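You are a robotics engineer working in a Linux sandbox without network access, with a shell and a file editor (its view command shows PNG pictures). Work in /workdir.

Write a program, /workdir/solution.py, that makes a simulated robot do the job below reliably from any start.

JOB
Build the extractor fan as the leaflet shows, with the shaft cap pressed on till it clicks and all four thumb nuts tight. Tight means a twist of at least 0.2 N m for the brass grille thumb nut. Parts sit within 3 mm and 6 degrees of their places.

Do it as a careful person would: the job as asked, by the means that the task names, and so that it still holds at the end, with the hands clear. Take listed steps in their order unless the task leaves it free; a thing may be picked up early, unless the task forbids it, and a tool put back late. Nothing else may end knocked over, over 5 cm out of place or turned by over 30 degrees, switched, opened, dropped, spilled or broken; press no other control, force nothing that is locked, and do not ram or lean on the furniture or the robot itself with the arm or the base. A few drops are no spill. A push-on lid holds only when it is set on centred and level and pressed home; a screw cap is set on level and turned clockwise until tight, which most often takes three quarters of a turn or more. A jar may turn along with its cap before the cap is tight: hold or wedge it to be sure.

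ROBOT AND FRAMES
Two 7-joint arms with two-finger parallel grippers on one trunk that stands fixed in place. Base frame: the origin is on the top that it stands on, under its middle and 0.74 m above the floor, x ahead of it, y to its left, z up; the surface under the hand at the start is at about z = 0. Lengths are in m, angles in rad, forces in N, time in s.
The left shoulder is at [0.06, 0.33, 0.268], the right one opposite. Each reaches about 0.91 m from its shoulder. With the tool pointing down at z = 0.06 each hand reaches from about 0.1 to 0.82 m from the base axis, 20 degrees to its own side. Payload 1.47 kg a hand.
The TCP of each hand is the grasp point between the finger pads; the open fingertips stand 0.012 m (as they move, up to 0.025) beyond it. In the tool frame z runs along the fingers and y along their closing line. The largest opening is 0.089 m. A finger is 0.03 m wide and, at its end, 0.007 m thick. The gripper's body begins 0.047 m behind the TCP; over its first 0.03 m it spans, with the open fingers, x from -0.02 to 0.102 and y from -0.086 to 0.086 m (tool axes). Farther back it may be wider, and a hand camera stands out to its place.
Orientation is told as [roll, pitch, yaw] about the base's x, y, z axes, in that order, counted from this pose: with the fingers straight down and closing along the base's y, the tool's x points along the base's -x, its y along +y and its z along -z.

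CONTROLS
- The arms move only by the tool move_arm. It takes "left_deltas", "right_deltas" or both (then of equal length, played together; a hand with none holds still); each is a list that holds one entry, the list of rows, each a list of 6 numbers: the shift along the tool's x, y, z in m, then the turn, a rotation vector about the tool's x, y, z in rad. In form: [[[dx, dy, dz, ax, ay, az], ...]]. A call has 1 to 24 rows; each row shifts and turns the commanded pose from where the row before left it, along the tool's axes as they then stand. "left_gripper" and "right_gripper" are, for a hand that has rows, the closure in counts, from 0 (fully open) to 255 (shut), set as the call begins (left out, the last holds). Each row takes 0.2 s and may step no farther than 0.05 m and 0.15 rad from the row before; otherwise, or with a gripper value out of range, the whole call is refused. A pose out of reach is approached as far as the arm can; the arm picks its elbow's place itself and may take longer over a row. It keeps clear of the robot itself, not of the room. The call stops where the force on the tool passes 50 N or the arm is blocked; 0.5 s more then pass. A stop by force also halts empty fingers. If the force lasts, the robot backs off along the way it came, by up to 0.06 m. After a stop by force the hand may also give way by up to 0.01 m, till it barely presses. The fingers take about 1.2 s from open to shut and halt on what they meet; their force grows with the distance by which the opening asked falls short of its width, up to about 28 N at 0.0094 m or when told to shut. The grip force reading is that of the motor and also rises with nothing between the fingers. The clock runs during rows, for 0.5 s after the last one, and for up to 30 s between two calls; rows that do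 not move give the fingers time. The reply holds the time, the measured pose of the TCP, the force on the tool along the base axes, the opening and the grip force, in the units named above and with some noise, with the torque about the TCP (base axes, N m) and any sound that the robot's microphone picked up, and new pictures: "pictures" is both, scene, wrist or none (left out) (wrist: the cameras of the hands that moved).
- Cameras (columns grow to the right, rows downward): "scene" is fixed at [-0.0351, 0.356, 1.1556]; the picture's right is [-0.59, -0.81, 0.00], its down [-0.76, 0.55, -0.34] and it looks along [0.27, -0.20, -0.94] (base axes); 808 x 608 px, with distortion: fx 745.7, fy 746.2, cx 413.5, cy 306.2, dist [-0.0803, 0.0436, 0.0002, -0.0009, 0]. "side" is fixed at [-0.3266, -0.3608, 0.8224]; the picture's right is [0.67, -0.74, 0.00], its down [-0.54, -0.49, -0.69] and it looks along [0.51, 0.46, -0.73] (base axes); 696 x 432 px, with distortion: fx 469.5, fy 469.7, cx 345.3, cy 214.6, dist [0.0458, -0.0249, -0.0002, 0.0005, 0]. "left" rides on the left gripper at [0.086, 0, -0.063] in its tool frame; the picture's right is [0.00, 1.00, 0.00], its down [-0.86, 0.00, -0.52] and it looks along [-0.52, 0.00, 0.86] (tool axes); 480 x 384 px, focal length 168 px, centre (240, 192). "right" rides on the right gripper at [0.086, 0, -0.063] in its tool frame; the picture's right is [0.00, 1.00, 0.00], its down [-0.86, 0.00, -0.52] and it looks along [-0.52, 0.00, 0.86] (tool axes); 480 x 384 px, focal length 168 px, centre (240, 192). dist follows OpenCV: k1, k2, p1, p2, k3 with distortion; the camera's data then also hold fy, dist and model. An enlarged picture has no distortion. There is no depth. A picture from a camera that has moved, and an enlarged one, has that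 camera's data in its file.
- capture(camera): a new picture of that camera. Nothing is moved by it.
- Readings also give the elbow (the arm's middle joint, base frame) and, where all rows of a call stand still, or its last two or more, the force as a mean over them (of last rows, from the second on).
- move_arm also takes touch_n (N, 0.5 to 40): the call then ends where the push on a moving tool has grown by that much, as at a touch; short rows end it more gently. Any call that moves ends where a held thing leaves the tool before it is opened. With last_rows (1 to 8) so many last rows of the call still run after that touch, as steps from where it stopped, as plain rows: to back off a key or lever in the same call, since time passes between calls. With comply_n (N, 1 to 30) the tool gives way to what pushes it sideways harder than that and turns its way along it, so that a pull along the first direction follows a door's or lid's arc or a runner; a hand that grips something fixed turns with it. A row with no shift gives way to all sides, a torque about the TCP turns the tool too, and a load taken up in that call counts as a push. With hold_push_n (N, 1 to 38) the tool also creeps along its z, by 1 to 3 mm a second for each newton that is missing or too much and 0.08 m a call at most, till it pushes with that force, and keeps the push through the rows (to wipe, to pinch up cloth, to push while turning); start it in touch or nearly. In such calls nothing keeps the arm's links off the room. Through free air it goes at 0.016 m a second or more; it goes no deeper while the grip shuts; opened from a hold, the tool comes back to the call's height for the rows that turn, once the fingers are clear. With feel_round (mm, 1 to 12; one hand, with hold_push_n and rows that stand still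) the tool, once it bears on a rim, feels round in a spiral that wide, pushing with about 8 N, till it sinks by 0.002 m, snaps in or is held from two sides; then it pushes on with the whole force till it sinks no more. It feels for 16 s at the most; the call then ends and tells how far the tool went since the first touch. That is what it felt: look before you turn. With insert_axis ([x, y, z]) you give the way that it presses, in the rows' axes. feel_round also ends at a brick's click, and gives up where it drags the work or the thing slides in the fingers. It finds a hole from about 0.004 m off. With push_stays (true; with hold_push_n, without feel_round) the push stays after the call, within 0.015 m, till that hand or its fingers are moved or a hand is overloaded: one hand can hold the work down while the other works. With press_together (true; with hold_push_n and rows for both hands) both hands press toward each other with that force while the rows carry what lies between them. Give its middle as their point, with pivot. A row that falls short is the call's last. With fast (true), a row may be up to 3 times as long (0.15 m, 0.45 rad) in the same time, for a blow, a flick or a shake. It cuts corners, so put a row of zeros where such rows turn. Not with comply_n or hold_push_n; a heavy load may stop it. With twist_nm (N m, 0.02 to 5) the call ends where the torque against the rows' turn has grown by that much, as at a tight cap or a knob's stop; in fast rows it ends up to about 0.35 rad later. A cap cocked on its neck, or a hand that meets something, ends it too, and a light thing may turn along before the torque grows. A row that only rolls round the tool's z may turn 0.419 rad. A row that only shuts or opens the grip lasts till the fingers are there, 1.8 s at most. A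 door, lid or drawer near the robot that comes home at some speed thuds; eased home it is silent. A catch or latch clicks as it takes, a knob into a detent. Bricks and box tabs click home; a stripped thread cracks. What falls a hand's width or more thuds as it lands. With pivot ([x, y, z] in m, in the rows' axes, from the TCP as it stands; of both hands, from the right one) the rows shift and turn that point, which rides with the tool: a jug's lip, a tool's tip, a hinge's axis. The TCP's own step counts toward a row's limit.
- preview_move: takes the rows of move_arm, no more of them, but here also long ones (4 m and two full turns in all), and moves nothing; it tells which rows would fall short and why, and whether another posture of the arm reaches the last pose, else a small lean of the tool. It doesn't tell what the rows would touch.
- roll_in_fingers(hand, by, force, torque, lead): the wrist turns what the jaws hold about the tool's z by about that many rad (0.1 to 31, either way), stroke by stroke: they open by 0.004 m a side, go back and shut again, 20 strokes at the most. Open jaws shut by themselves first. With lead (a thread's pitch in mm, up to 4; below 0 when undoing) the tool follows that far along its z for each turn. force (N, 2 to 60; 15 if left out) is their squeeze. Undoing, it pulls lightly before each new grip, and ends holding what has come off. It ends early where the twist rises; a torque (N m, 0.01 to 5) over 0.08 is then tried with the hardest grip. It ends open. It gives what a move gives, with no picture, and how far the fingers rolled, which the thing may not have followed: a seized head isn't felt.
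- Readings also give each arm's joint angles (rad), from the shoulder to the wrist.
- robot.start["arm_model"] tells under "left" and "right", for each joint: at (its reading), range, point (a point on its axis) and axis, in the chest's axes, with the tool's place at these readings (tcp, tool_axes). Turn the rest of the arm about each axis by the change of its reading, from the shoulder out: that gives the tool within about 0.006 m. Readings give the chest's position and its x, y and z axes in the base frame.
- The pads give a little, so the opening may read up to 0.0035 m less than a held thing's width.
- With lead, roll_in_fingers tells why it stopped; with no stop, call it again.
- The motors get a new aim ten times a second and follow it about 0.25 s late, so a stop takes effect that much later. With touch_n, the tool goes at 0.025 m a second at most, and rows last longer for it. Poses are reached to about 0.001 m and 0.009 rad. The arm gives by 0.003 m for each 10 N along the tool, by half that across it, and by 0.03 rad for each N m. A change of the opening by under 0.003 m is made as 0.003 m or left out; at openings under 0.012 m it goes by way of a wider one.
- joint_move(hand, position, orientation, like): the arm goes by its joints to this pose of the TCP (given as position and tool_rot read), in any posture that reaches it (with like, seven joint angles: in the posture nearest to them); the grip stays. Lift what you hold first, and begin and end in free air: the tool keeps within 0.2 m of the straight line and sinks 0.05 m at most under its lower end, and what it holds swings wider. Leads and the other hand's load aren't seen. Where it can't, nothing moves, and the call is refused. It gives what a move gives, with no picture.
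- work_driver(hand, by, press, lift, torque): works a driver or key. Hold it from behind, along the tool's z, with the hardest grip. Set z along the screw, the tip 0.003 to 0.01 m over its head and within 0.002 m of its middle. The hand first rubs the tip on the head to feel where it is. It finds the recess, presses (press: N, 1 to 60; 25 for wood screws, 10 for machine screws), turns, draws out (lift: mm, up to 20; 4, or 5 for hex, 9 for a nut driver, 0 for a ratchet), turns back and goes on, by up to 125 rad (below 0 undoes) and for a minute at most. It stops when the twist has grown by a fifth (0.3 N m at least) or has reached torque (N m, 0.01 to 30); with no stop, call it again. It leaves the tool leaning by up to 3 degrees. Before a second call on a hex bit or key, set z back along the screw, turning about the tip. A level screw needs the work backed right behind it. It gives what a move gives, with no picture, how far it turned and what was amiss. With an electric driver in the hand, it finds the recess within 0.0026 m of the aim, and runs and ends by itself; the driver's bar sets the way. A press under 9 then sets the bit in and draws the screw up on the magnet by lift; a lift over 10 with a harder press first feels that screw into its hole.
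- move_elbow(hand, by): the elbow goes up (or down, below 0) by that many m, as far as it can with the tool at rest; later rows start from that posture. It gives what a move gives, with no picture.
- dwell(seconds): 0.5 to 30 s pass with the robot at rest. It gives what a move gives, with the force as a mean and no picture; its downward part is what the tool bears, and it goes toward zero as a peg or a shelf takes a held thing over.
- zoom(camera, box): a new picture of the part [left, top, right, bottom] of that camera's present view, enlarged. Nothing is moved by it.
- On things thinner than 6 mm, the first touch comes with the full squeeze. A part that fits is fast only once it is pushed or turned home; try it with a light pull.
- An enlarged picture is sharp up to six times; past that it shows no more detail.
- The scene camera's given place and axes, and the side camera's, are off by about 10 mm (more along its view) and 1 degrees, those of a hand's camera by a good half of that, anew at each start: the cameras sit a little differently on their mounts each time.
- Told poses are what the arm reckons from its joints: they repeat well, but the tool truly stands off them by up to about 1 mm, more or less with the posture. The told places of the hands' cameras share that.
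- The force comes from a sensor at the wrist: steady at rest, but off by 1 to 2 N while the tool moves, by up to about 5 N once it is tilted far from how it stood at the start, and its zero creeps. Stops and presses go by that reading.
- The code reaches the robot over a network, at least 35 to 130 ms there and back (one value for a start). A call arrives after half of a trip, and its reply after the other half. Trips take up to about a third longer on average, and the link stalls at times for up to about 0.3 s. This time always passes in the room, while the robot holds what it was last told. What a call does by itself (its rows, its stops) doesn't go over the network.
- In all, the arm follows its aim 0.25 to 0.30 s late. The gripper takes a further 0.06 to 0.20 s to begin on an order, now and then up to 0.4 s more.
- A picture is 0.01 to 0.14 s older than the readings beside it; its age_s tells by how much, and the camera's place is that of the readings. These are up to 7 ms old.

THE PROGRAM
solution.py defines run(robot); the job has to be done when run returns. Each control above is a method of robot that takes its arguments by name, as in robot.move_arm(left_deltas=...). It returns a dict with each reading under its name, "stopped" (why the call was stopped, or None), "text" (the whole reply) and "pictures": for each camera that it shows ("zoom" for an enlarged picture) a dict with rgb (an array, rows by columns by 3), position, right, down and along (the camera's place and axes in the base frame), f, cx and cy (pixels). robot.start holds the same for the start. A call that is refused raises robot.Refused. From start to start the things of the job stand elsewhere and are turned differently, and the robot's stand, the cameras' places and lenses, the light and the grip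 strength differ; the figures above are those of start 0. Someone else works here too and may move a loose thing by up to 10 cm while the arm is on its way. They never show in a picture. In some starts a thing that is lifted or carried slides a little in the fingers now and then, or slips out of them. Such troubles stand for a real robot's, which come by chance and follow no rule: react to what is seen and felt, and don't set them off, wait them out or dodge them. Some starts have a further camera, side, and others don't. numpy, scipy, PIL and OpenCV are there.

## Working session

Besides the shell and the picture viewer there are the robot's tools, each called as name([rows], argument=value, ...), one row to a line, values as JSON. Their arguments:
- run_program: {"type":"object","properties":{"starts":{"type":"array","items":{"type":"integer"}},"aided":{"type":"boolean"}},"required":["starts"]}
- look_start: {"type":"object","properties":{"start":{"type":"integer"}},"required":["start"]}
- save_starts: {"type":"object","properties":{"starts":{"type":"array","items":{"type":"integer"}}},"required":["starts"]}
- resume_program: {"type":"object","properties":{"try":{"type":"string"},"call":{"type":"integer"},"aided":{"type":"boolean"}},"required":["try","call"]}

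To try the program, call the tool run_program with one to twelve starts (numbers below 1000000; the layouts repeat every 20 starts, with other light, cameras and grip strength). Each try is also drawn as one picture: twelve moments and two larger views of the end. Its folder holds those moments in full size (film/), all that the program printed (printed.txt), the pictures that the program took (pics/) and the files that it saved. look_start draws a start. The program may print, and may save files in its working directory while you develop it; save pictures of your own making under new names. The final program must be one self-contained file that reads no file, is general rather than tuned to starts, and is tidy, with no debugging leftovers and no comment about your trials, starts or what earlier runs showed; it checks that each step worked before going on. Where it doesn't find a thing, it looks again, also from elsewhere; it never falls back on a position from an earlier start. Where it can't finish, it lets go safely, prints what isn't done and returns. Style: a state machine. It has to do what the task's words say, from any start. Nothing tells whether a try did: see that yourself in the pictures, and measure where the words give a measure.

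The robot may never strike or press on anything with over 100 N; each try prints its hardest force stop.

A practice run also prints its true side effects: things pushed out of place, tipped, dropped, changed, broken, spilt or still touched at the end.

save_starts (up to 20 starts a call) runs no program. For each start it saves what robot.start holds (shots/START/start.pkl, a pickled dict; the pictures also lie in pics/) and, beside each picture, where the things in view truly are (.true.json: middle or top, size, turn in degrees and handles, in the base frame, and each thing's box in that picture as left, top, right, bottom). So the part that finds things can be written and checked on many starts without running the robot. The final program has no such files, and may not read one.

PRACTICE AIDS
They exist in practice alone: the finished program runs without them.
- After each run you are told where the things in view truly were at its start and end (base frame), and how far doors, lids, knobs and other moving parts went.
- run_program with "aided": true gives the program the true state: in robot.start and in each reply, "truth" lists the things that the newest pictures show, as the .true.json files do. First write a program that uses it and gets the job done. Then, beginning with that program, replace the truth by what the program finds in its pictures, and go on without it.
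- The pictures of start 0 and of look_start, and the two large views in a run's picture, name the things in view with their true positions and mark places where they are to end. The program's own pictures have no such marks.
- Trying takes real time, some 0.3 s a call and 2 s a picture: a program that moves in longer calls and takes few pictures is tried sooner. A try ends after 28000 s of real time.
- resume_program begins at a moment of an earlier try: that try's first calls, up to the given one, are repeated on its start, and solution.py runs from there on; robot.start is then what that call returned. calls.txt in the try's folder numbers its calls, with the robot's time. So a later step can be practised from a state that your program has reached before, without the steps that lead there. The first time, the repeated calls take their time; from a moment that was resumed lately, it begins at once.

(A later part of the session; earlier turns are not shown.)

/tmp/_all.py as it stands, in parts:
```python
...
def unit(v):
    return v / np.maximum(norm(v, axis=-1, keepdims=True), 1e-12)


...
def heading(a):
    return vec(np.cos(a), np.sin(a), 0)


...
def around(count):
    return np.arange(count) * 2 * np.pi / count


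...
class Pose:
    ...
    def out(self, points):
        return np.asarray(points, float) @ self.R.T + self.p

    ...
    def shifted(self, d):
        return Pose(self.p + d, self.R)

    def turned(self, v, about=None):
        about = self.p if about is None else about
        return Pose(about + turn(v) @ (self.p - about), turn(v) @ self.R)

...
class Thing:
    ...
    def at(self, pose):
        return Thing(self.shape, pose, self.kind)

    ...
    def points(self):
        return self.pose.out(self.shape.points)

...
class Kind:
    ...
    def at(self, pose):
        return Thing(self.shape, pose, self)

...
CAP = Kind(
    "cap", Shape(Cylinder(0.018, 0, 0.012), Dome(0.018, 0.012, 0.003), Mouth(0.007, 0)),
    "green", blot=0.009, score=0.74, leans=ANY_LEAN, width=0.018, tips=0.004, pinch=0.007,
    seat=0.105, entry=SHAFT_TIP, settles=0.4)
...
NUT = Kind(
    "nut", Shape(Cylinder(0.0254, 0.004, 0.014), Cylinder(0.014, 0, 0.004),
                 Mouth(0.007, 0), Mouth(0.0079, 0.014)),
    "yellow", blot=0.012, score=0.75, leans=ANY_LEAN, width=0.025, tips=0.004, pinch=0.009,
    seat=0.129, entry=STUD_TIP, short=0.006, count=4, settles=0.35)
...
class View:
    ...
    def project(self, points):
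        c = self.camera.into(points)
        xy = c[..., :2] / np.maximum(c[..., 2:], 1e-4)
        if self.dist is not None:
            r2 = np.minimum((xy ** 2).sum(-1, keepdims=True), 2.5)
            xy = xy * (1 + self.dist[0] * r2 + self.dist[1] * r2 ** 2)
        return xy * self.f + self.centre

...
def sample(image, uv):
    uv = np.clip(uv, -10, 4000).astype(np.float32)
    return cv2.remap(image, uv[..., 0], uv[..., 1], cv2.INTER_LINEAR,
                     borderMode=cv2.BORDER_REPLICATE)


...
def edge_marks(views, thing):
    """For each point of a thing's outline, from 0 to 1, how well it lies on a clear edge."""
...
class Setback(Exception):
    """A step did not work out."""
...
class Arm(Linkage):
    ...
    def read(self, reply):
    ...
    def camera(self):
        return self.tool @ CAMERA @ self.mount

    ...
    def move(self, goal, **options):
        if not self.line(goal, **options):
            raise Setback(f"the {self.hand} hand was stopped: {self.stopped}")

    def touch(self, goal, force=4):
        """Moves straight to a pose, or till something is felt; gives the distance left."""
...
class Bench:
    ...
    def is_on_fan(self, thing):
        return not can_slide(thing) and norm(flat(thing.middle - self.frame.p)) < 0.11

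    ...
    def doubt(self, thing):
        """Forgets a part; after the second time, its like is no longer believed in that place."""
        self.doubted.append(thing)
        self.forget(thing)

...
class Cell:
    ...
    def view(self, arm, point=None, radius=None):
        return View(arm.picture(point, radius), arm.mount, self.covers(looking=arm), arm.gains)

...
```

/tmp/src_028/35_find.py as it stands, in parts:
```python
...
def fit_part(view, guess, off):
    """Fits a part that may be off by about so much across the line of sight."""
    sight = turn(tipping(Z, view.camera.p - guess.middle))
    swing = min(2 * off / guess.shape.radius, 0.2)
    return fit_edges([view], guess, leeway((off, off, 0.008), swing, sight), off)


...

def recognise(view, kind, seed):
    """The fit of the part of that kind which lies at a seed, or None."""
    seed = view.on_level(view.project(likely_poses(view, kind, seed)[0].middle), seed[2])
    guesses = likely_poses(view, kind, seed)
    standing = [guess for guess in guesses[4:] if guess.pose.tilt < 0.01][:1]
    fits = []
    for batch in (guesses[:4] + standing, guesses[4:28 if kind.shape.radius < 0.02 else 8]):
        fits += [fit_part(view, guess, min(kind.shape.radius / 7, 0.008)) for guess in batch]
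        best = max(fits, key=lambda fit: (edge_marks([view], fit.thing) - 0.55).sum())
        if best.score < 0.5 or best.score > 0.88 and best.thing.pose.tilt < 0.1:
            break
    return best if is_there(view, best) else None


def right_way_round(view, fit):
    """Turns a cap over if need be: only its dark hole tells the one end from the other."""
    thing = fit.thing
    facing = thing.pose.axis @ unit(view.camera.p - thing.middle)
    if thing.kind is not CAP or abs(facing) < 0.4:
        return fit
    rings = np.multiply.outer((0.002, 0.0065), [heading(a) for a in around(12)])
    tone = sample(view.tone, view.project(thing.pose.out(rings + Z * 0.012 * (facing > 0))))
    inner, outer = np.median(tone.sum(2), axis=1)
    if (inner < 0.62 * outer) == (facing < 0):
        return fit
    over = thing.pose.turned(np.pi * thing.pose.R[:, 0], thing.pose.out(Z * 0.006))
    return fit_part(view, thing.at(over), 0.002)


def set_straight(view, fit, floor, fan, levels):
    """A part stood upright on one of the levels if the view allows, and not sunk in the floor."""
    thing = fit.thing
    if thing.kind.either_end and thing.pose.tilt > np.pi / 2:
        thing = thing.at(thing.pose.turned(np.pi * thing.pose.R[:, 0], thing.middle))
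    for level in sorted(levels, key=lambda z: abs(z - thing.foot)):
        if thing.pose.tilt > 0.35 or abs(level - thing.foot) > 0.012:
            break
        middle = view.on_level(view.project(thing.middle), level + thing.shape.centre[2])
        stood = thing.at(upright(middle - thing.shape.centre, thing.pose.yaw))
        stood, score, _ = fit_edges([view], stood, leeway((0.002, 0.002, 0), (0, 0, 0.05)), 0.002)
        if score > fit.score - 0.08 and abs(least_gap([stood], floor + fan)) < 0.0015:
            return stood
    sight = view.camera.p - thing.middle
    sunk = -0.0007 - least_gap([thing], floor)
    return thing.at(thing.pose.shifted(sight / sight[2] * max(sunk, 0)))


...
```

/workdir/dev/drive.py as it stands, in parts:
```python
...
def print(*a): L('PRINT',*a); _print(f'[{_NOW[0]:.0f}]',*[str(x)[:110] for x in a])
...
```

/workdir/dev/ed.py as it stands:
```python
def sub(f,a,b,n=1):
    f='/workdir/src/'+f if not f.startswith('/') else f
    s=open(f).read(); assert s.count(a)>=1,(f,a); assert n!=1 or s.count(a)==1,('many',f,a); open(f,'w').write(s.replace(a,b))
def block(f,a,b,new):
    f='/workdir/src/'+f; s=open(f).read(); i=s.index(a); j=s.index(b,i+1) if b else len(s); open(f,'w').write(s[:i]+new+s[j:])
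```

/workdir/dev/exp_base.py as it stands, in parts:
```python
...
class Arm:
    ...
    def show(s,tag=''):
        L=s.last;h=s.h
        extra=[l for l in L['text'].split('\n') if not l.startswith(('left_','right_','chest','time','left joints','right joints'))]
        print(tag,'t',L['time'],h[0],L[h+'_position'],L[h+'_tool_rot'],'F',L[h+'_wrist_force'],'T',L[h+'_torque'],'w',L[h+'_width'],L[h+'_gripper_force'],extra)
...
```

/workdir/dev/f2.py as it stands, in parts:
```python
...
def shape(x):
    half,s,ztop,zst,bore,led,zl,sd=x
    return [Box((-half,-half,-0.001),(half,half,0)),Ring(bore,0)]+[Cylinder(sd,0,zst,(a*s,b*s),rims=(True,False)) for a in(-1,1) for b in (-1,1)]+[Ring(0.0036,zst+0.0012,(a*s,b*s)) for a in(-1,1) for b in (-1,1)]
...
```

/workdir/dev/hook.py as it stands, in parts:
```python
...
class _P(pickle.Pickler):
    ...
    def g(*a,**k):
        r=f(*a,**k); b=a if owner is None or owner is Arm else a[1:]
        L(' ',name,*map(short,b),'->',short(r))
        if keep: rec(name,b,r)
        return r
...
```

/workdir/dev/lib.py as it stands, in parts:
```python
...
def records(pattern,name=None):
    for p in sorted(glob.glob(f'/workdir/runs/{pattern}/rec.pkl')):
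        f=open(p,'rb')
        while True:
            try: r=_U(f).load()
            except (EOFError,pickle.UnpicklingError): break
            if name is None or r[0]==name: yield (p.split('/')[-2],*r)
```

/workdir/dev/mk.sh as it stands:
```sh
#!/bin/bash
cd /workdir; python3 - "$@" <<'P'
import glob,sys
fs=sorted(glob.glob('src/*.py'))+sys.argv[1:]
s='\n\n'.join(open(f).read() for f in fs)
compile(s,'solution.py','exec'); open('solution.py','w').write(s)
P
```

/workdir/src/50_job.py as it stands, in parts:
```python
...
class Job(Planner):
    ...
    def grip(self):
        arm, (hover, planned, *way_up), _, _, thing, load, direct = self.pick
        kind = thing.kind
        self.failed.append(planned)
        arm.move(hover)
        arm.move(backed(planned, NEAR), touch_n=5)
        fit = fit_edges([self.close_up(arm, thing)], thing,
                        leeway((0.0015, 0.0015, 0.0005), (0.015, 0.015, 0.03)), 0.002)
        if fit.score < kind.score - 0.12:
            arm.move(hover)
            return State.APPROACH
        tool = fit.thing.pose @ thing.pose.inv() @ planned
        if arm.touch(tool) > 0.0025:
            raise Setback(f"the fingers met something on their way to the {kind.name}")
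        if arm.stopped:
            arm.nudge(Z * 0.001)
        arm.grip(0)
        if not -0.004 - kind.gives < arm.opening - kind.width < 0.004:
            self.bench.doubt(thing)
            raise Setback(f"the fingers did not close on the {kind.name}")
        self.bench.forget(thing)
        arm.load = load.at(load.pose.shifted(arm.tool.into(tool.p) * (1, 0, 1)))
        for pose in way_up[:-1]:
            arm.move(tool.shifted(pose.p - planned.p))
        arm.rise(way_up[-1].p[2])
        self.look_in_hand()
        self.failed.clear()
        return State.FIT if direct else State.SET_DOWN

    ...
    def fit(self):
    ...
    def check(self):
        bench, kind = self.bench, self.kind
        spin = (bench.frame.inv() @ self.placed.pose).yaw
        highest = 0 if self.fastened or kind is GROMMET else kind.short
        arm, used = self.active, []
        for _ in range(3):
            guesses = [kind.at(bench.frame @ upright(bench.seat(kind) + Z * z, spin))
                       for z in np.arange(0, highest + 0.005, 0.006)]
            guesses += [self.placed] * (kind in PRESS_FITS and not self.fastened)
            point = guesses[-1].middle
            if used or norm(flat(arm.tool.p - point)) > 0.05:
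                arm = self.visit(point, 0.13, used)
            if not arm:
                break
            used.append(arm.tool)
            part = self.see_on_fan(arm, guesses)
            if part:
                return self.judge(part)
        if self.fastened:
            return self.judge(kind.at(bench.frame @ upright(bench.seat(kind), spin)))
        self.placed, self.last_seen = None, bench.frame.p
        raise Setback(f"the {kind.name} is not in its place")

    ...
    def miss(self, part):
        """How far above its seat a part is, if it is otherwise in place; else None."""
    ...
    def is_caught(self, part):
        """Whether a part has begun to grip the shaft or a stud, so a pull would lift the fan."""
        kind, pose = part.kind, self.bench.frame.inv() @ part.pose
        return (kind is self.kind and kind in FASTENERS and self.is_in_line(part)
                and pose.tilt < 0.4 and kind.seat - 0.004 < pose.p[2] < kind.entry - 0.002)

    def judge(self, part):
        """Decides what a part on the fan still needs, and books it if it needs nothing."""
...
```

```bash
cd /workdir && sed -n 225,420p src/40_arm.py; sed -n 1,175p src/45_cell.py
```

```text
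        """The postures by which the arm can get to a goal posture, or None."""
        here = self.posture
        room_here, room_there = (self.room(end, obstacles) for end in (here, goal))
        if room_there < -0.002:
            return None
        stops = []
        for height in (0.26, 0.38):
            raised = [self.follow(end, tool.shifted(Z * max(height - tool.p[2], 0)))
                      for end in (here, goal) for tool in [self.tool_at(end)]]
            stops += [posture for posture in raised if posture is not None]
        for share, bend in ((0.5, 1.5), (0.25, 2.3), (0.75, 2.3), (0.5, 2.3)):
            mid = here + share * (goal - here)
            stops.append(vec(mid[0] + mid[2], -0.35, 0, bend, 0, 1.2, mid[6]))
        stops += [folded(bearing, 1.6, end[6]) for bearing in (0.15, 0.7) for end in (here, goal)]
        stops += [folded(end[0] + end[2], 0.9, end[6]) for end in (here, goal)]
        margin = min(0.015, room_here - 0.003, room_there - 0.003)
        path = self.thread(goal, stops, obstacles, margin)
        if not path:
            path = self.thread(goal, stops + list(self.trail), obstacles, min(margin, 0.006))
        return path and [stop for a, b in zip(path, path[1:]) for stop in self.legs(a, b)]

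    def thread(self, goal, stops, obstacles, margin):
        """A free way to a goal posture by as few of some stops as may be, or None."""
        if self.way_is_free(self.posture, goal, obstacles, margin):
            return [self.posture, goal]
        paths = [[self.posture]]
        unreached = {i: stop for i, stop in enumerate(stops) if self.room(stop, obstacles) > margin}
        for path in paths:
            for i, stop in list(unreached.items()):
                if self.way_is_free(path[-1], stop, obstacles, margin):
                    if self.way_is_free(stop, goal, obstacles, margin):
                        return path + [stop, goal]
                    paths.append(path + [unreached.pop(i)])
        return None

    def crowding(self, tool):
        """How far a hand reaches into the room that the robot keeps free round its shoulders."""
        shoulders = self.shoulder[:2] * [[1, 1], [1, -1]]
        apart = cdist(shoulders, tool.out([CAMERA.p, -0.05 * Z])[:, :2])
        return np.maximum((0.106, 0.143) - apart, 0).sum()

    def swing(self, posture, tool):
        angles = Rotation.from_matrix(tool.R @ TOOL_DOWN).as_euler("xyz")
        self.read(self.robot.joint_move(hand=self.hand, position=tool.p.tolist(),
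                                        orientation=angles.tolist(), like=posture.tolist()))
        if not self.stopped:
            self.trail.append(self.posture)

    def play(self, rows, opening=None, **options):
        if opening is not None:
            options[f"{self.hand}_gripper"] = int(round(255 * (1 - opening / FULL_OPENING)))
        rows = [[float(v) for v in row] for row in rows]
        self.read(self.robot.move_arm(**{f"{self.hand}_deltas": [rows]}, **options))

    def grip(self, opening):
        self.play([STILL], opening)

    def line(self, goal, step=0.04, **options):
        """Moves the tool straight to a pose; tells whether nothing stopped it."""
        start = self.tool
        count = 1 + int(max(norm(goal.p - start.p) / step, start.turn_to(goal) / 0.12))
        poses = [start.towards(goal, i / count) for i in range(count + 1)]
        rows = [np.r_[a.into(b.p), turn_of(a.R.T @ b.R)] for a, b in zip(poses, poses[1:])]
        for first in range(0, count, 24):
            self.play(rows[first:first + 24], **options)
            if self.stopped:
                return False
        if self.fell_short and norm(goal.p - self.tool.p) > 0.003:
            self.refusals += [goal] * 2
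            self.stopped = OUT_OF_REACH
        return not self.stopped

    def move(self, goal, **options):
        if not self.line(goal, **options):
            raise Setback(f"the {self.hand} hand was stopped: {self.stopped}")

    def touch(self, goal, force=4):
        """Moves straight to a pose, or till something is felt; gives the distance left."""
        self.line(goal, 0.005, touch_n=force)
        if LOST in self.stopped and self.load:
            raise Setback(f"the {self.load.kind.name} has left the fingers")
        if self.stopped is OUT_OF_REACH:
            raise Setback(f"the {self.hand} hand was stopped: {self.stopped}")
        return norm(goal.p - self.tool.p) if self.stopped else 0.0

    def rise(self, height):
        """Lifts the tool straight up to a height; it leans away from a shoulder in its way."""
        for _ in range(4):
            if self.tool.p[2] < height - 0.005:
                self.line(Pose(flat(self.tool.p) + Z * height, self.tool.R))
                if self.stopped is OUT_OF_REACH:
                    leans = [self.tool.turned(0.2 * axis) for axis in (Z, -Z, X, -X, Y, -Y)]
                    self.line(min(leans, key=self.crowding))

    def nudge(self, shift):
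        """Shifts the tool's aim, and rests long enough for a steady force reading."""
        self.play([np.r_[shift @ self.tool.R, 0, 0, 0], STILL, STILL])

    def push(self, floor, force, home=-1.0):
        """Presses down in small steps, yielding a little to side forces, and then lets up.

        Ends at the floor, at a force, when something snaps in, or with a last firm push once the
        tool is below home. Gives the height reached.
        """
        self.nudge(np.zeros(3))
        zero, snaps = self.force, self.snaps
        start, aim, felt = self.tool.p, self.tool.p, np.zeros(3)
        for _ in range(60):
            if self.tool.p[2] < floor or felt[2] > force - 1 or self.snaps > snaps or self.stopped:
                break
            if self.tool.p[2] < home:
                force = min(force, felt[2] + 12)
            down = np.clip((force - felt[2]) * GIVE / 2, 0.0008, 0.003)
            aside = 0.00012 * felt + 0.6 * (start - self.tool.p)
            shift = np.clip(flat(aside), -0.001, 0.001) - Z * down
            self.nudge(shift)
            aim, felt = aim + shift, self.force - zero
        reached = self.tool.p
        if not self.stopped:
            self.nudge(reached - aim)
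        return reached[2]

    def feel(self):
        """Feels round for the way in under a held part, and pushes it on lightly."""
        down = (-Z @ self.tool.R).tolist()
        self.play([STILL] * 2, feel_round=5, hold_push_n=10, insert_axis=down)

    def wipe(self, shift):
        """Shifts the tool along what it touches, bearing down on that lightly."""
        down, step = (-Z @ self.tool.R).tolist(), shift @ self.tool.R / 12
        self.play([STILL] * 2 + [np.r_[step, 0, 0, 0]] * 12, hold_push_n=5, insert_axis=down)

    def roll(self, by, opening, end, step=0.41, **options):
        """Sets the grip, then rolls the tool about its z and brings it to a place meanwhile.

        Gives the angle by which it has rolled.
        """
        start = self.tool
        count = 1 + int(max(abs(by) / step, norm(end - start.p) / 0.001))
        shift = start.into(end) / count
        rows = [np.r_[shift @ turn(Z * by * i / count), 0, 0, by / count] for i in range(count)]
        self.play([STILL] + rows, opening, **options)
        if self.fell_short:
            self.refusals.append(self.tool.turned(np.copysign(0.5, by) * self.tool.axis))
        return by / 2 + wrap((start.inv() @ self.tool).yaw - by / 2)

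    def twist(self, by):
        """Rolls the tool a little; gives the torque that then bears on it."""
        self.play([[0, 0, 0, 0, 0, by], STILL, STILL])
        return self.torque[2]

    def picture(self, point=None, radius=None):
        """The hand camera's whole picture, or the part of it round a point, enlarged."""
        box = [0, 0, 480, 384]
        if point is not None:
            c = self.camera.into(point)
            depth = max(c[2], 0.03)
            half = np.clip(168 * radius * norm(c) / depth ** 2 / 0.8, 40, 240) * vec(1, 0.8)
            middle = np.clip((240, 192) + 168 * c[:2] / depth, half, (480, 384) - half)
            box = np.r_[middle - half, middle + half].round().astype(int).tolist()
        return self.robot.zoom(camera=self.hand, box=box)["pictures"]["zoom"]
# ---------------------------------------------------------------- the bench and getting about on it

def are_apart(things, others):
    return all(a.gap(b, 0.05) > 0.04 for a in things for b in others)


def overlap(a, b):
    """Whether two parts are in each other's place."""
    return norm(a.middle - b.middle) < min(a.kind.blot, b.kind.blot) or a.gap(b) < -0.003


def can_slide(thing):
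    """Whether a part lies on the bench itself, and not on a peg or on the fan."""
    return thing.foot < MAT_TOP + 0.008 and (thing.kind is not SLEEVE or thing.pose.tilt > 1)


def is_frame(thing):
    return thing.shape is FRAME_BULK


class Bench:
    """What is known to be where."""

    def __init__(self):
        self.frame, self.origin = None, Pose(0.3 * X)
        self.floor = [Thing(Shape(Box((0.15, -1, -0.04), (1, 1, 0.16))))]
        self.fixtures = [Thing(MAST)]
        self.loose = []
        self.fitted = []        # their poses count from the frame
        self.doubted = []       # what looked like a part, but could not be taken

    def lay_out(self, frame):
        self.frame = upright(flat(frame.p) + Z * MAT_TOP, wrap(frame.yaw, np.pi / 2))
        self.origin = upright(flat(frame.p), self.frame.yaw)
        self.floor = [Thing(Shape(solid), self.origin) for solid in (MAT, TOP)]
        self.fixtures = [Thing(MAST)] + [Thing(Shape(solid), self.origin)
                                         for solid in (*LEAFLET, *WALLS)]

    def fan(self):
        if self.frame is None:
            return []
        return [Thing(FRAME_BULK, self.frame)] + [t.at(self.frame @ t.pose) for t in self.fitted]

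    def unfitted(self, kind):
        return kind.count - sum(thing.kind is kind for thing in self.fitted)

    def seat(self, kind):
        """The point where the next part of a kind belongs, counted from the frame."""
        if kind in PRESS_FITS:
            return flat(self.fitted[-1].pose.p) + Z * kind.seat
        return Z * kind.seat + (STUDS[-self.unfitted(kind)] if kind.count > 1 else 0)

    def lying(self, kind):
        return [thing for thing in self.loose if thing.kind is kind]

    def is_on_fan(self, thing):
        return not can_slide(thing) and norm(flat(thing.middle - self.frame.p)) < 0.11

    def all_found(self, kind):
        return len(self.lying(kind)) >= self.unfitted(kind)

    def neighbours(self, things):
        return [other for other in self.loose
                if other not in things and least_gap([other], things, 0.05) < 0.05]

    def can_hold(self, thing):
        """Whether a loose part could be there: resting on something, and inside no other."""
        def clashes(others):
            return sum(overlap(thing, other) for other in others)

        fan, kind = self.fan(), thing.kind
        larger = [part for part in self.loose if part.kind.blot > kind.blot]
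        return (thing.foot > -0.008 and least_gap([thing], self.floor + fan + larger) < 0.006
                and not clashes(larger + [part for part in fan if part.kind is kind])
                and clashes(part for part in self.doubted if part.kind is kind) < 2)

    def note(self, thing):
        """Enters a loose part, in place of what it overlaps."""
        self.loose = [old for old in self.loose if not overlap(old, thing)] + [thing]

    def forget(self, thing):
        self.loose = [other for other in self.loose if other is not thing]

    def doubt(self, thing):
        """Forgets a part; after the second time, its like is no longer believed in that place."""
        self.doubted.append(thing)
        self.forget(thing)

    def book(self, part):
        """Enters a part as fitted."""
        pose = self.frame.inv() @ part.pose
        self.fitted.append(part.at(upright(flat(pose.p) + Z * part.kind.seat, pose.yaw)))
        self.forget(part)
        self.loose = [other for other in self.loose if self.unfitted(other.kind)]

    def way_out(self, thing):
        """The shift that takes a part on the bench out from under whatever overhangs it."""
        def is_free(shift, margin):
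            moved = thing.at(thing.pose.shifted(shift))
            return least_gap([moved], self.floor) > -0.002 and not any(
                other.hides(moved.middle + 100 * Z, moved.points, margin).any() for other in others)

        others = [other for other in self.fan() + self.loose if other is not thing]
        if not can_slide(thing) or is_free(0.002 * Z, 0.0015):
            return None
        shifts = (d * heading(a) + 0.002 * Z for d in (0.012, 0.024, 0.04) for a in around(12))
        return next((shift for shift in shifts if is_free(shift, 0.005)), None)

    def on_top(self, points):
        """Which of the points lie over the bench's top."""
        return (np.abs(self.origin.into(points)[..., :2]) < TOP.ends[1, :2] - 0.012).all(-1)

    def obstacles(self, but=None):
        loose = [thing for thing in self.loose if thing is not but]
        return self.floor + self.fixtures + self.fan() + loose


class Cell:
    """Both arms on the bench. One moves at a time, and the other makes way for it."""

    def __init__(self, robot):
        self.robot, self.bench = robot, Bench()
        self.arms = [Arm(robot, "left"), Arm(robot, "right")]
        self.active = self.arms[0]

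    def other(self, arm):
        return self.arms[self.arms[0] is arm]

    def obstacles(self, arm, but=None):
        """What an arm has to keep clear of, even once the other has made way."""
        return self.bench.obstacles(but) + [self.other(arm).stand]

    def reach(self, arm, tools, obstacles, margin=0.0):
        """Postures along a run of straight moves that leave the links room, or None."""
        for posture in arm.postures(tools[0]):
            run = []
            for tool in tools:
                posture = arm.follow(posture, tool)
                if posture is None or arm.link_room(posture, obstacles) < margin:
                    break
                run.append(posture)
            else:
                return run
        return None

    def travel(self, arm, posture, tool):
        """Takes an arm to a posture by its joints; tells whether there was a way."""
        route = arm.route(posture, self.obstacles(arm) + self.other(arm).bulk())
        for stop in route or ():
            before = arm.posture, arm.tool
            try:
                arm.swing(stop, tool if stop is route[-1] else arm.tool_at(stop))
            except self.robot.Refused:
                arm.refusals.append(tool)
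                return False
            self.active = arm
            why = arm.stopped
            if why and LOST not in why:
                arm.refusals += [tool] * 4
                arm.swing(*before)
            if why:
                raise Setback(f"the {arm.hand} arm was stopped on its way: {why}")
        return route is not None

    def refuges(self, arm, things):
        """The postures in which an arm can rest clear of some things: (posture, tool)."""
        rolls = arm.posture[6], np.copysign(2, arm.posture[6])
        postures = [folded(bearing, bend, roll) for bearing in np.arange(-1.75, 1.8, 0.35)
                    for bend in (1.5, 0.8) for roll in rolls]
        postures.sort(key=lambda posture: 2 * abs(posture[0] + 0.35) + norm(posture - arm.posture))
        obstacles = self.obstacles(arm)
        return ((posture, arm.tool_at(posture)) for posture in postures
                if are_apart(things, arm.bulk(posture)) and arm.room(posture, obstacles) > 0.012)

    def park(self, arm, things):
```

```bash
cd /workdir && cat src/48_plan.py
```

```text
# ---------------------------------------------------------------- planning how to handle a part

Plan = namedtuple("Plan", "arm tools run opening")      # tool poses in a row, and their postures
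Pick = namedtuple("Pick", Plan._fields + ("thing", "load", "direct"))   # direct: fit it as taken

CARRY = STUD_TIP + 0.03             # the height above the frame at which parts are carried
CLEAR = MAT_TOP + CARRY + 0.035     # a height of the TCP from which the arm is free to travel
HOVER = 0.1             # the distances from a grip at which the hand stops to look
NEAR = 0.025
STRAIGHT = 0.31         # the greatest pitch of a grip in which a part is fitted
SHIFTS = (0, 0.006, -0.006, 0.011, -0.011)      # of a part across the pads
DRAG = 0.05
ROLL_STEP = 0.25
NUT_OPENING = 0.034
UPRIGHT, ON_SIDE, ANYHOW = 0, 4, 8      # the costs of the ways to put a part down


def best_first(trials, patience=6000):
    """Follows up the cheapest of some (cost, trial) pairs, and yields the plans that come of it.

    A trial is a generator: it yields the further costs that it meets, and returns a plan or None.
    """
    heap = [(cost, i, trial) for i, (cost, trial) in enumerate(trials)]
    heapq.heapify(heap)
    while heap and patience:
        patience -= 1
        cost, i, trial = heapq.heappop(heap)
        try:
            heapq.heappush(heap, (cost + next(trial), i, trial))
        except StopIteration as end:
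            if end.value:
                yield end.value


def hand_gap(tools, opening, obstacles, needed):
    """The room that a hand has at some poses; the search ends once it is less than needed."""
    least = 0.01
    for tool in tools:
        for thing, other in itertools.product(hand_at(tool, opening), obstacles):
            least = min(least, thing.gap(other, 0.01))
            if least < needed:
                return least
    return least


def path_of(tools):
    """Poses along straight moves through some poses, the lowest first."""
    return sorted((a.towards(b, share) for a, b in zip(tools, tools[1:])
                   for share in np.linspace(0, 1, 2 + int(norm(a.p - b.p) / 0.025))),
                  key=lambda tool: tool.p[2])


def backed(tool, distance):
    return tool.shifted(-distance * tool.axis)


def grasps(thing):
    """The ways to point the fingers at a part: (the part, either end up; tool axes; pitch)."""
    kind = thing.kind
    ends = [thing]
    if kind.either_end and thing.pose.tilt > 0.8:
        ends.append(thing.at(thing.pose.turned(np.pi * thing.pose.R[:, 0], thing.middle)))
    for part in ends:
        slope = (Z if part.pose.tilt > 0.03 else X) @ part.pose.R
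        yaws = around(kind.sides or 24) + (np.pi / 2 if kind.sides else np.arctan2(*slope[1::-1]))
        for yaw, pitch in itertools.product(yaws, wrap(around(42))):
            axes = part.pose.R @ pointing_down(yaw, pitch)
            if axes[2, 2] < -0.25 and axes[2, 0] > -0.65 and abs(axes[2, 1]) < 0.5:
                yield part, axes, pitch


def rests(load):
    """The ways to put a held part down: (cost, the tool's pose counted from the spot)."""
    kind, axis = load.kind, TOOL_DOWN @ load.pose.axis
    level = -np.arctan2(axis[0], axis[2])
    ways = [(UPRIGHT + 4 * abs(lean), level + lean) for lean in (0, 0.15, -0.15, 0.3, -0.3)
            if abs(lean) <= kind.settles]
    if np.pi / 2 in kind.leans:
        ways += [(ON_SIDE + 4 * abs(lean), level + lean + side) for lean in (0, 0.15, -0.15)
                 for side in (np.pi / 2, -np.pi / 2)]
    for cost, pitch in ways + [(ANYHOW, 0)]:
        tool = Pose(R=pointing_down(0, pitch))
        *hand, part = hand_at(tool, kind.width, load)
        drop = max(0, part.foot + 0.0015 - min(thing.foot for thing in hand))
        if drop < 0.007 or cost == ANYHOW:
            yield cost + 300 * drop, tool.shifted(Z * (drop - part.foot) - flat(part.middle))


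class Planner(Scout):
    """A cell that works out how to pick, put down, fit and turn the parts."""

    def __init__(self, robot):
        super().__init__(robot)
        self.failed = []        # the tool poses of grips that did not work

    def effort(self, arm, tool):
        """The cost of taking an arm's tool to a pose."""
        own, other = (norm(flat(tool.p - a.shoulder)) for a in (arm, self.other(arm)))
        return (0.2 * (arm is not self.active) + 0.5 * norm(tool.p - arm.tool.p)
                + 0.08 * norm(tool.R - arm.tool.R)
                + 4 * max(0, abs(own - 0.4) - 0.15) + 5 * max(0, 0.28 - other)
                + np.interp(arm.crowding(tool), (0, 0.003, 0.1), (0, 5, 25))
                + 2 * likeness(tool, arm.refusals + self.failed))

    def fit_fingers(self, arm, tools, kind, but=None):
        """The opening with which a hand can pass through some poses, and its cost; or None.

        At the lowest of them the fingers open or shut on a part.
        """
        floor, lowest = self.bench.floor, min(tools, key=lambda tool: tool.p[2])
        if hand_gap([lowest], kind.width, floor, 0.0011) < 0.0011:
            return None
        near = [thing for thing in self.obstacles(arm, but) + [arm.stand]
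                if thing not in floor and thing.room(lowest.p[None], 0, 0.4) < 0.4]
        for spare in (0.012, 0.006):
            opening = kind.width + spare
            gap = hand_gap(path_of(tools), opening, near, 0.002)
            if gap >= 0.002 and hand_gap([lowest], opening, floor, 0.0011) >= 0.0011:
                return opening, 150 * (0.01 - gap) + 100 * (0.012 - spare)
        return None

    def share_hidden(self, thing, tool):
        """How much of a part other things hide from a hand's camera, on its way in to a pose."""
        points = thing.points[::1 + len(thing.points) // 30]
        others = [other for other in self.bench.fan() + self.bench.loose if other is not thing]
        eyes = [(backed(tool, distance) @ CAMERA).p for distance in (HOVER, NEAR)]
        return max(np.any([other.hides(eye, points) for other in others], 0).mean() for eye in eyes)

    def workable(self, arm, tools, but=None):
        """The postures for some straight moves, if the other arm can make way for them."""
        run = self.reach(arm, tools, self.obstacles(arm, but))
        return run if run and self.can_make_way(arm, run) else None

    def try_carrying(self, arm, tools, load, but):
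        """The trial of straight moves that end where a held part is let go."""
        others = [thing for thing in self.bench.loose if thing is not but]
        fingers = self.fit_fingers(arm, tools, load.kind, but)
        carried = [load.at(tool @ load.pose) for tool in path_of(tools)]
        if not fingers or least_gap(carried, others) < 0.001:
            return None
        opening, cost = fingers
        yield cost
        run = self.workable(arm, tools, but)
        return run and Plan(arm, tools, run, opening)

    def picks(self, things, aside=False):
        """The ways to take one of some loose parts, to fit it or just to put it aside."""
        def trials():
            for thing in things:
                kind, shift = thing.kind, self.bench.way_out(thing)
                lift = Z * max(MAT_TOP + CARRY - thing.foot, 0.03)
                ways_up[thing] = [lift] if shift is None else [shift, flat(shift) + lift]
                depths = dict.fromkeys((kind.pinch - kind.tips, 0.0035, 0.001))
                for (part, axes, pitch), arm in itertools.product(grasps(thing), self.arms):
                    pinch = part.pose.out(Z * kind.pinch)
                    direct = abs(pitch) < STRAIGHT and not aside
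                    cost = (self.effort(arm, backed(Pose(pinch, axes), 0.02))
                            + 1.5 * (1 + axes[2, 2]) + min(3 * abs(pitch), 3) + 3 * (not direct))
                    settled = []
                    for (i, depth), along in itertools.product(enumerate(depths), SHIFTS):
                        offset = (along, 0, depth - fingertip(kind.width))
                        yield (cost + 100 * abs(along) + 0.7 * i,
                               trial(arm, thing, part, pinch, axes, offset, direct, settled))

        def trial(arm, thing, part, pinch, axes, offset, direct, settled):
            if settled:
                return None
            tool = Pose(pinch + axes @ offset, axes)
            load = part.at(tool.inv() @ part.pose)
            tools = [backed(tool, HOVER), tool, *map(tool.shifted, ways_up[thing])]
            fingers = self.fit_fingers(arm, tools, thing.kind, thing)
            if not fingers or hand_gap([tool], fingers[0], [thing], 0.0015) < 0.0015:
                return None
            rest = min(cost for cost, _ in rests(load))
            yield fingers[1] + (0 if direct else rest) + 5 * self.share_hidden(thing, tool)
            run = not settled and self.workable(arm, tools, thing)
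            if not run:
                settled.append(tool)
                return None
            if direct and not any(self.fittings(arm, load, thing)):
                direct = False
                yield 3 + rest
            if direct or rest < ANYHOW and any(self.set_downs(arm, load, thing)):
                settled.append(tool)
                return Pick(arm, tools, run, fingers[0], thing, load, direct)
            return None

        ways_up = {}
        return best_first(trials(), 15000)

    def ways_clear(self, thing):
        """The shifts along the bench that give a loose part more room: (cost, shift)."""
        floor, arm = self.bench.floor, self.active
        others = self.obstacles(arm, thing) + [arm.stand]
        if not can_slide(thing):
            return
        for shift in DRAG * np.array([heading(a) for a in around(16)]):
            path = [thing.at(thing.pose.shifted(shift * share + Z * 0.002))
                    for share in np.linspace(0.15, 1, 6)]
            end = path[-1]
            if least_gap(path, others) > -0.001 and self.bench.on_top(end.points).all():
                room = least_gap([end], [other for other in others if other not in floor], 0.04)
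                yield (100 * (0.04 - room + end.gap(floor[0]))
                       + 50 * arm.crowding(Pose(end.middle, TOOL_DOWN))), shift

    def drags(self, things):
        """The ways to draw one of some parts to more room, under the shut fingertips."""
        def trials():
            leans = [0 * Z] + [lean * heading(a) for lean in (0.15, 0.3) for a in around(8)]
            for thing in things:
                ways = list(self.ways_clear(thing))
                top = flat(thing.middle) + Z * thing.points[:, 2].max()
                if not ways:
                    continue
                for lean, yaw, arm in itertools.product(leans, around(8), self.arms):
                    axes = turn(lean) @ pointing_down(yaw)
                    cost = self.effort(arm, Pose(top, axes)) + 6 * norm(lean)
                    for x, y in itertools.product((0, 0.011, -0.011), (0, 0.005, -0.005)):
                        start = Pose(top - axes @ (x, y, fingertip(0)), axes)
                        yield cost + 60 * abs(x) + 150 * abs(y), trial(arm, thing, start, ways)

        def trial(arm, thing, start, ways):
            others = self.obstacles(arm, thing) + [arm.stand]
            if hand_gap(path_of([backed(start, HOVER), start]), 0, others, 0.001) < 0.001:
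                return None
            for cost, shift in sorted(ways, key=lambda way: way[0] - 100 * way[1] @ start.axis):
                end = start.shifted(shift)
                tools = [backed(start, HOVER), start, end, backed(end, HOVER)]
                if hand_gap(path_of(tools[1:]), 0, others, 0.001) >= 0.001:
                    yield cost + 3 * self.share_hidden(thing, start)
                    run = self.workable(arm, tools, thing)
                    return run and Pick(arm, tools, run, 0.0, thing, None, False)
            return None

        return best_first(trials())

    def set_downs(self, arm, load, but=None):
        """The ways to put a held part down on a free spot of the mat."""
        bench, radius = self.bench, load.shape.radius
        low, high = MAT.ends[:, :2] + vec(1, -1)[:, None] * (radius + 0.01)
        spots = bench.origin.out([(x, y, MAT_TOP) for x in np.arange(low[0], high[0], 0.04)
                                  for y in np.arange(low[1], high[1], 0.04)])
        others = [thing for thing in self.obstacles(arm, but) + [arm.stand]
                  if thing not in bench.floor]
        ways = sorted(rests(load), key=lambda way: way[0])[:4]

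        def trials():
            for spot in spots:
                room = min(thing.room(spot[None] + Z * 0.01, radius, 0.07) for thing in others)
                if room <= 0.005:
                    continue
                awkward = 3 * abs(norm(flat(spot - arm.shoulder)) - 0.4)
                for (cost, rest), yaw in itertools.product(ways, around(12)):
                    tool = upright(spot, yaw) @ rest
                    yield (cost + awkward + 30 * (0.07 - room) + self.effort(arm, tool),
                           self.try_carrying(arm, [tool.shifted(Z * 0.12), tool], load, but))

        return best_first(trials(), 300)

    def over_seat(self, load, spin, height):
        """The tool's pose that holds a part over its seat, at a height above the frame."""
        place = upright(flat(self.bench.seat(load.kind)) + Z * height, spin)
        return self.bench.frame @ place @ load.pose.inv()

    def fittings(self, arm, load, but=None):
        """The ways to bring a held part to its seat: from a look-out, over it, and down."""
        kind = load.kind

        def trials():
            for spin in around(kind.sides or 12):
                high, low = (self.over_seat(load, spin, z) for z in (CARRY, kind.seat + kind.short))
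                tools = [high.shifted(-0.05 * flat(high.R[:, 0])), high, low]
                yield (max(self.effort(arm, tool) for tool in tools[:2]),
                       self.try_carrying(arm, tools, load, but))

        return best_first(trials())

    def sweep(self, arm, posture, way, nut):
        """The postures through which a hand on a nut is free to roll one way about its z."""
        tool, obstacles, run = arm.tool_at(posture), self.obstacles(arm, nut), []
        while len(run) * ROLL_STEP < 5.9:
            tool = tool @ Pose(R=turn(Z * way * ROLL_STEP))
            posture = arm.follow(posture, tool)
            if (not arm.allows(posture, 0.22) or arm.link_room(posture, obstacles) < 0
                    or arm.crowding(tool) > 0 or any(are_alike(tool, no) for no in arm.refusals)
                    or hand_gap([tool], NUT_OPENING, obstacles + [arm.stand], 0.002) < 0.002):
                break
            run.append(posture)
        return run

    def descents(self, thing, point, opening):
        """The ways to bring the fingertips straight down to a point at a part on the fan."""
        def trial(arm, tool):
            tools = [Pose(flat(tool.p) + Z * CLEAR, tool.R), tool]
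            run = self.workable(arm, tools, thing)
            if not run or hand_gap(tools[:1], opening, self.obstacles(arm, thing), 0.008) < 0.008:
                return None
            if thing.kind is NUT:
                stroke = self.sweep(arm, run[-1], 1, thing) + self.sweep(arm, run[-1], -1, thing)
                yield max(0, 5.2 - len(stroke) * ROLL_STEP) / 2
                run = len(stroke) > 3 and self.can_make_way(arm, stroke) and run + stroke
            return run and Plan(arm, tools, run, opening)

        tools = [Pose(point + Z * fingertip(opening), pointing_down(yaw)) for yaw in around(12)]
        return best_first((self.effort(arm, tool), trial(arm, tool))
                          for arm in self.arms for tool in tools)

    def set_out(self, plans, there=lambda plan: False):
        """Takes an arm to the start of the first plan that it can get to; gives that plan."""
        for plan in itertools.islice(plans, 24):
            arm = plan.arm
            if likeness(plan.tools[0], arm.refusals) > 3:
                continue
            if not arm.load and abs(arm.opening - plan.opening) > 0.002:
                arm.grip(plan.opening)
            if there(plan) or self.go(arm, plan.run, plan.tools[0]):
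                return plan
        return None
```

```bash
cd /workdir && python3 - <<'P'
exec(open('dev/ed.py').read())
sub('35_find.py','''def recognise(view, kind, seed):''','''def evidence(view, fit):
    """By how many points of its outline a fit is borne out, less those that do not show."""
    return (edge_marks([view], fit.thing) - 0.55).sum()


def recognise(view, kind, seed):''')
sub('35_find.py','''key=lambda fit: (edge_marks([view], fit.thing) - 0.55).sum())''','''key=lambda fit: evidence(view, fit))''')
block('35_find.py','def right_way_round','def set_straight','''def right_way_round(view, fit):
    """Turns a nut or a cap over if need be: only a boss or a dark hole tells their ends apart."""
    def over():
        pose = thing.pose
        middle = pose.out(thing.shape.solids[0].points.mean(0))
        return fit_part(view, thing.at(pose.turned(np.pi * pose.R[:, 0], middle)), 0.002)

    thing = fit.thing
    facing = thing.pose.axis @ unit(view.camera.p - thing.middle)
    if thing.kind not in (NUT, CAP) or abs(facing) < 0.4:
        return fit
    if thing.kind is NUT:
        other = over()
        return other if evidence(view, other) > 1.06 * abs(evidence(view, fit)) else fit
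    rings = np.multiply.outer((0.002, 0.0065), [heading(a) for a in around(12)])
    tone = sample(view.tone, view.project(thing.pose.out(rings + Z * 0.012 * (facing > 0))))
    inner, outer = np.median(tone.sum(2), axis=1)
    return fit if (inner < 0.62 * outer) == (facing < 0) else over()


''')
sub('50_job.py','''            if part:
                return self.judge(part)
        if self.fastened:''','''            if part and not (self.fastened and self.miss(part) is None):
                return self.judge(part)
        if self.fastened:''')
sub('50_job.py','''kind.seat - 0.004 < pose.p[2] < kind.entry - 0.002)''','''kind.seat - 0.008 < pose.p[2] < kind.entry - 0.002)''')
sub('50_job.py','''        for pose in way_up[:-1]:
            arm.move(tool.shifted(pose.p - planned.p))
''','''        if self.bench.is_on_fan(thing) and arm.touch(tool.shifted(Z * 0.01), 7):
            arm.load = None
            arm.move(tool)
            self.bench.doubt(thing)
            raise Setback(f"the {kind.name} does not come off the fan")
        for pose in way_up[:-1]:
            arm.move(tool.shifted(pose.p - planned.p))
''')
P
awk 'length>100' src/*.py
cat > /tmp/t18.py <<'P'
exec(open('dev/lib.py').read())
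print(NUT.shape.solids[0].points.mean(0), CAP.shape.solids[0].points.mean(0))
n=0;fl=[]
for run in ['029_start3019','028_start3019','028_start3011','028_start3012','028_start3004','028_start3006']:
    for r in records(run,'recognise'):
        f=r[3]
        if not f or f.thing.kind not in (NUT,CAP): continue
        v=r[2][0]; g=right_way_round(v,f); n+=1
        if g is not f: print(run,f.thing.kind.name,f.thing.pose.p.round(3),round(f.thing.pose.tilt,2),round(f.score,2),'->',round(g.thing.pose.tilt,2),round(g.score,2))
print(n)
P
OMP_NUM_THREADS=1 python3 /tmp/t18.py | head -40
```

```text
[0.    0.    0.009] [-0.     0.     0.006]
029_start3019 nut [ 0.615  0.325 -0.004] 0.0 0.88 -> 3.11 0.82
028_start3004 cap [ 0.292 -0.358  0.002] 0.01 0.94 -> 3.13 0.92
028_start3004 cap [ 0.292 -0.357  0.002] 0.01 0.95 -> 3.13 0.92
028_start3004 cap [ 0.297 -0.307  0.018] 1.58 0.84 -> 1.59 0.9
028_start3006 cap [ 0.266 -0.319  0.007] 1.58 0.84 -> 1.6 0.89
195
```

```bash
cd /workdir && cat dev/hook.py | head -80; cat dev/drive.py; dev/mk.sh dev/hook.py dev/drive.py && python3 -c "import solution" ; rm -f log.txt rec.pkl; cp solution.py /tmp/solution_030.py; rm -rf /tmp/src_030; cp -r src /tmp/src_030; wc -l solution.py; df -h /workdir | tail -1; du -sh runs
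```

```text
# ---- dev hook: records calls of chosen functions for offline replay, and logs to a file
import pickle, time, sys, io, traceback
np.set_printoptions(precision=4,suppress=True,linewidth=200)
_G=globals(); _T0=time.time(); _LOG=open('log.txt','w'); _REC=open('rec.pkl','wb')
def L(*a): _LOG.write(' '.join(map(str,(f'{time.time()-_T0:5.0f}',*a)))+'\n'); _LOG.flush()
class _P(pickle.Pickler):
    def persistent_id(s,o):
        if isinstance(o,(Shape,Kind)):
            for k,v in _G.items():
                if v is o: return ('g',k)
                if isinstance(v,Kind) and v.shape is o: return ('s',k)
        if isinstance(o,View):
            d={k:v for k,v in o.__dict__.items() if k not in('rgb','tone')}
            d['gains']=(cv2.GaussianBlur(o.rgb.astype('f4'),(0,0),0.8).sum((0,1))/o.tone.sum((0,1)))**-1
            return ('v',cv2.imencode('.jpg',o.rgb,[cv2.IMWRITE_JPEG_QUALITY,97,cv2.IMWRITE_JPEG_SAMPLING_FACTOR,cv2.IMWRITE_JPEG_SAMPLING_FACTOR_444])[1],d)
        if isinstance(o,tuple) and hasattr(o,'_fields'): return ('n',type(o).__name__,tuple(o))
        if isinstance(o,(Shape,Thing,Pose,Cylinder,Box,Dome,Mouth,Balls,Squashed)):
            return ('o',type(o).__name__,{k:v for k,v in o.__dict__.items() if not(k=='points' and isinstance(o,Thing))})
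def rec(*o): _P(_REC).dump(o); _REC.flush()
def short(o):
    if isinstance(o,Thing): return f'{o.kind.name if o.kind else "thing"}{o.pose.p.round(4)} t{o.pose.tilt:.2f} y{o.pose.yaw:.2f}'
    if isinstance(o,Fit): return f'{short(o.thing)} s{o.score:.2f}'
    if isinstance(o,Kind): return o.name
    if isinstance(o,Arm): return o.hand
    if isinstance(o,Pose): return f'P{o.p.round(4)}'
    if isinstance(o,View): return 'v'
    if isinstance(o,(list,tuple)) and len(o)<5: return '('+', '.join(map(short,o))+')'
    if isinstance(o,(float,np.floating)): return f'{o:.4f}'
    return str(o)[:60].replace('\n',' ')
def spy(owner,name,keep=False):
    f=_G[name] if owner is None else getattr(owner,name)
    def g(*a,**k):
        r=f(*a,**k); b=a if owner is None or owner is Arm else a[1:]
        L(' ',name,*map(short,b),'->',short(r))
        if keep: rec(name,b,r)
        return r
    _G.__setitem__(name,g) if owner is None else setattr(owner,name,g)
spy(None,'fit_held',True)
_rc=recognise
def recognise(v,k,seed):
    r=_rc(v,k,seed); who=sys._getframe(1).f_code.co_name
    if r or who=='refit': L('  recognise',k.name,seed,short(r),vs(r.thing) if r else '')
    if r or who=='refit' or k.colour not in('black','cream'): rec('recognise',(v,k,seed),r)
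    return r
for _n in ('see_on_fan','refit'): spy(Scout,_n)
for _n in ('push','touch','roll','twist'): spy(Arm,_n)
_TRUTH=[[]]; _NOW=[0]; _N=[0]
_NAMES={'flap':'flap','motor':'motor','impeller':'impeller','grille':'fan grille','grommet':'grommet','sleeve':'sleeve','cap':'cap','nut':'nut'}
def vs(t):
    T=[x for x in _TRUTH[0] if _NAMES[t.kind.name] in x['name']]
    if not T: return 'no truth'
    x=min(T,key=lambda x:norm(t.middle-x['centre']))
    return f"err{((t.middle-x['centre'])*1000).round(1)} tilt {np.degrees(t.pose.tilt):.0f}/{x['tilt']}"
class _Robot:
    def __init__(s,r): s.r=r; s.start=r.start; s.Refused=r.Refused
    def __getattr__(s,n):
        f=getattr(s.r,n)
        def g(**k):
            _N[0]+=1
            try: r=f(**k)
            except s.Refused as e: L('    REFUSED',n,str(e)[:200],{a:b for a,b in k.items() if 'deltas' not in a}); raise
            _NOW[0]=r.get('time',_NOW[0])
            if r.get('pictures') and 'truth' in r: _TRUTH[0]=r['truth']
            if n in('move_arm','joint_move'):
                h=k.get('hand') or ('left' if 'left_deltas' in k else 'right')
                extra=[l[:170] for l in r['text'].split('\n') if not l.startswith(('left_','right_','chest','time','head','left joints allow','right joints allow'))]
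                L(f'    #{_N[0]} {_NOW[0]}',n[:2],h[0],r[h+'_position'],r[h+'_tool_rot'],'F',r[h+'_wrist_force'],'T',r[h+'_torque'][2],'w',r[h+'_width'],'q',np.round(r[h+'_joint angles'],1).tolist() if n[0]=='j' else '',*extra)
            return r
        return g
_fe=fit_edges; _KEEP=[None]
def fit_edges(views,guess,free,reach):
    r=_fe(views,guess,free,reach); who=sys._getframe(1).f_code.co_name
    if who=='<genexpr>': who=sys._getframe(2).f_code.co_name
    if who in('grip','locate_fan','see_on_fan','fit_from'):
        L('  fit',who,short(r),'moved',((r.thing.middle-guess.middle)*1000).round(1),vs(r.thing) if guess.kind else ''); rec(who,(views,guess,free,reach),r)
    return r
class Job(Job):
    def sees_load(self,arm):
        old=arm.load.pose; r=super().sees_load(arm); new=arm.load.pose
        L('  in hand',bool(r),((new.p-old.p)*1000).round(1),np.degrees(turn_of(new.R@old.R.T)).round(1),vs(arm.held)); return r
def _wrap(n):
    f=getattr(Job,n)
    def g(self):
        L(f'== {n} {self.kind and self.kind.name} t={_NOW[0]} call={_N[0]}')
        try: r=f(self)
        except Exception as e: L('!! ',repr(e)); raise
        if n in('find','approach') and self.pick and self.pick.load:
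            p=self.pick; L('  pick',p.arm.hand,short(p.thing),'pitch',round(angle(p.load.pose.axis,-Z),2),'pinch',(p.load.pose.out(Z*p.thing.kind.pinch)*1000).round(1),p.direct)
        if n=='next_part': rec('state',self.bench.frame,self.bench.loose,self.bench.fitted,self.bench.fixtures[5:],[(a.mount,a.gains) for a in self.arms])
        return r
    setattr(Job,n,g)
for _s in State:
    if _s is not State.DONE: _wrap(_s.name.lower())
_print=print
def print(*a): L('PRINT',*a); _print(f'[{_NOW[0]:.0f}]',*[str(x)[:110] for x in a])
def run(robot):
    try: Job(_Robot(robot)).run()
    except Exception: L(traceback.format_exc()); _print(traceback.format_exc()[-700:])
    _print('real',round(time.time()-_T0),'sim',_NOW[0])
2566 solution.py
/dev/vda        252G   18G   65G  22% /
16G	runs
```

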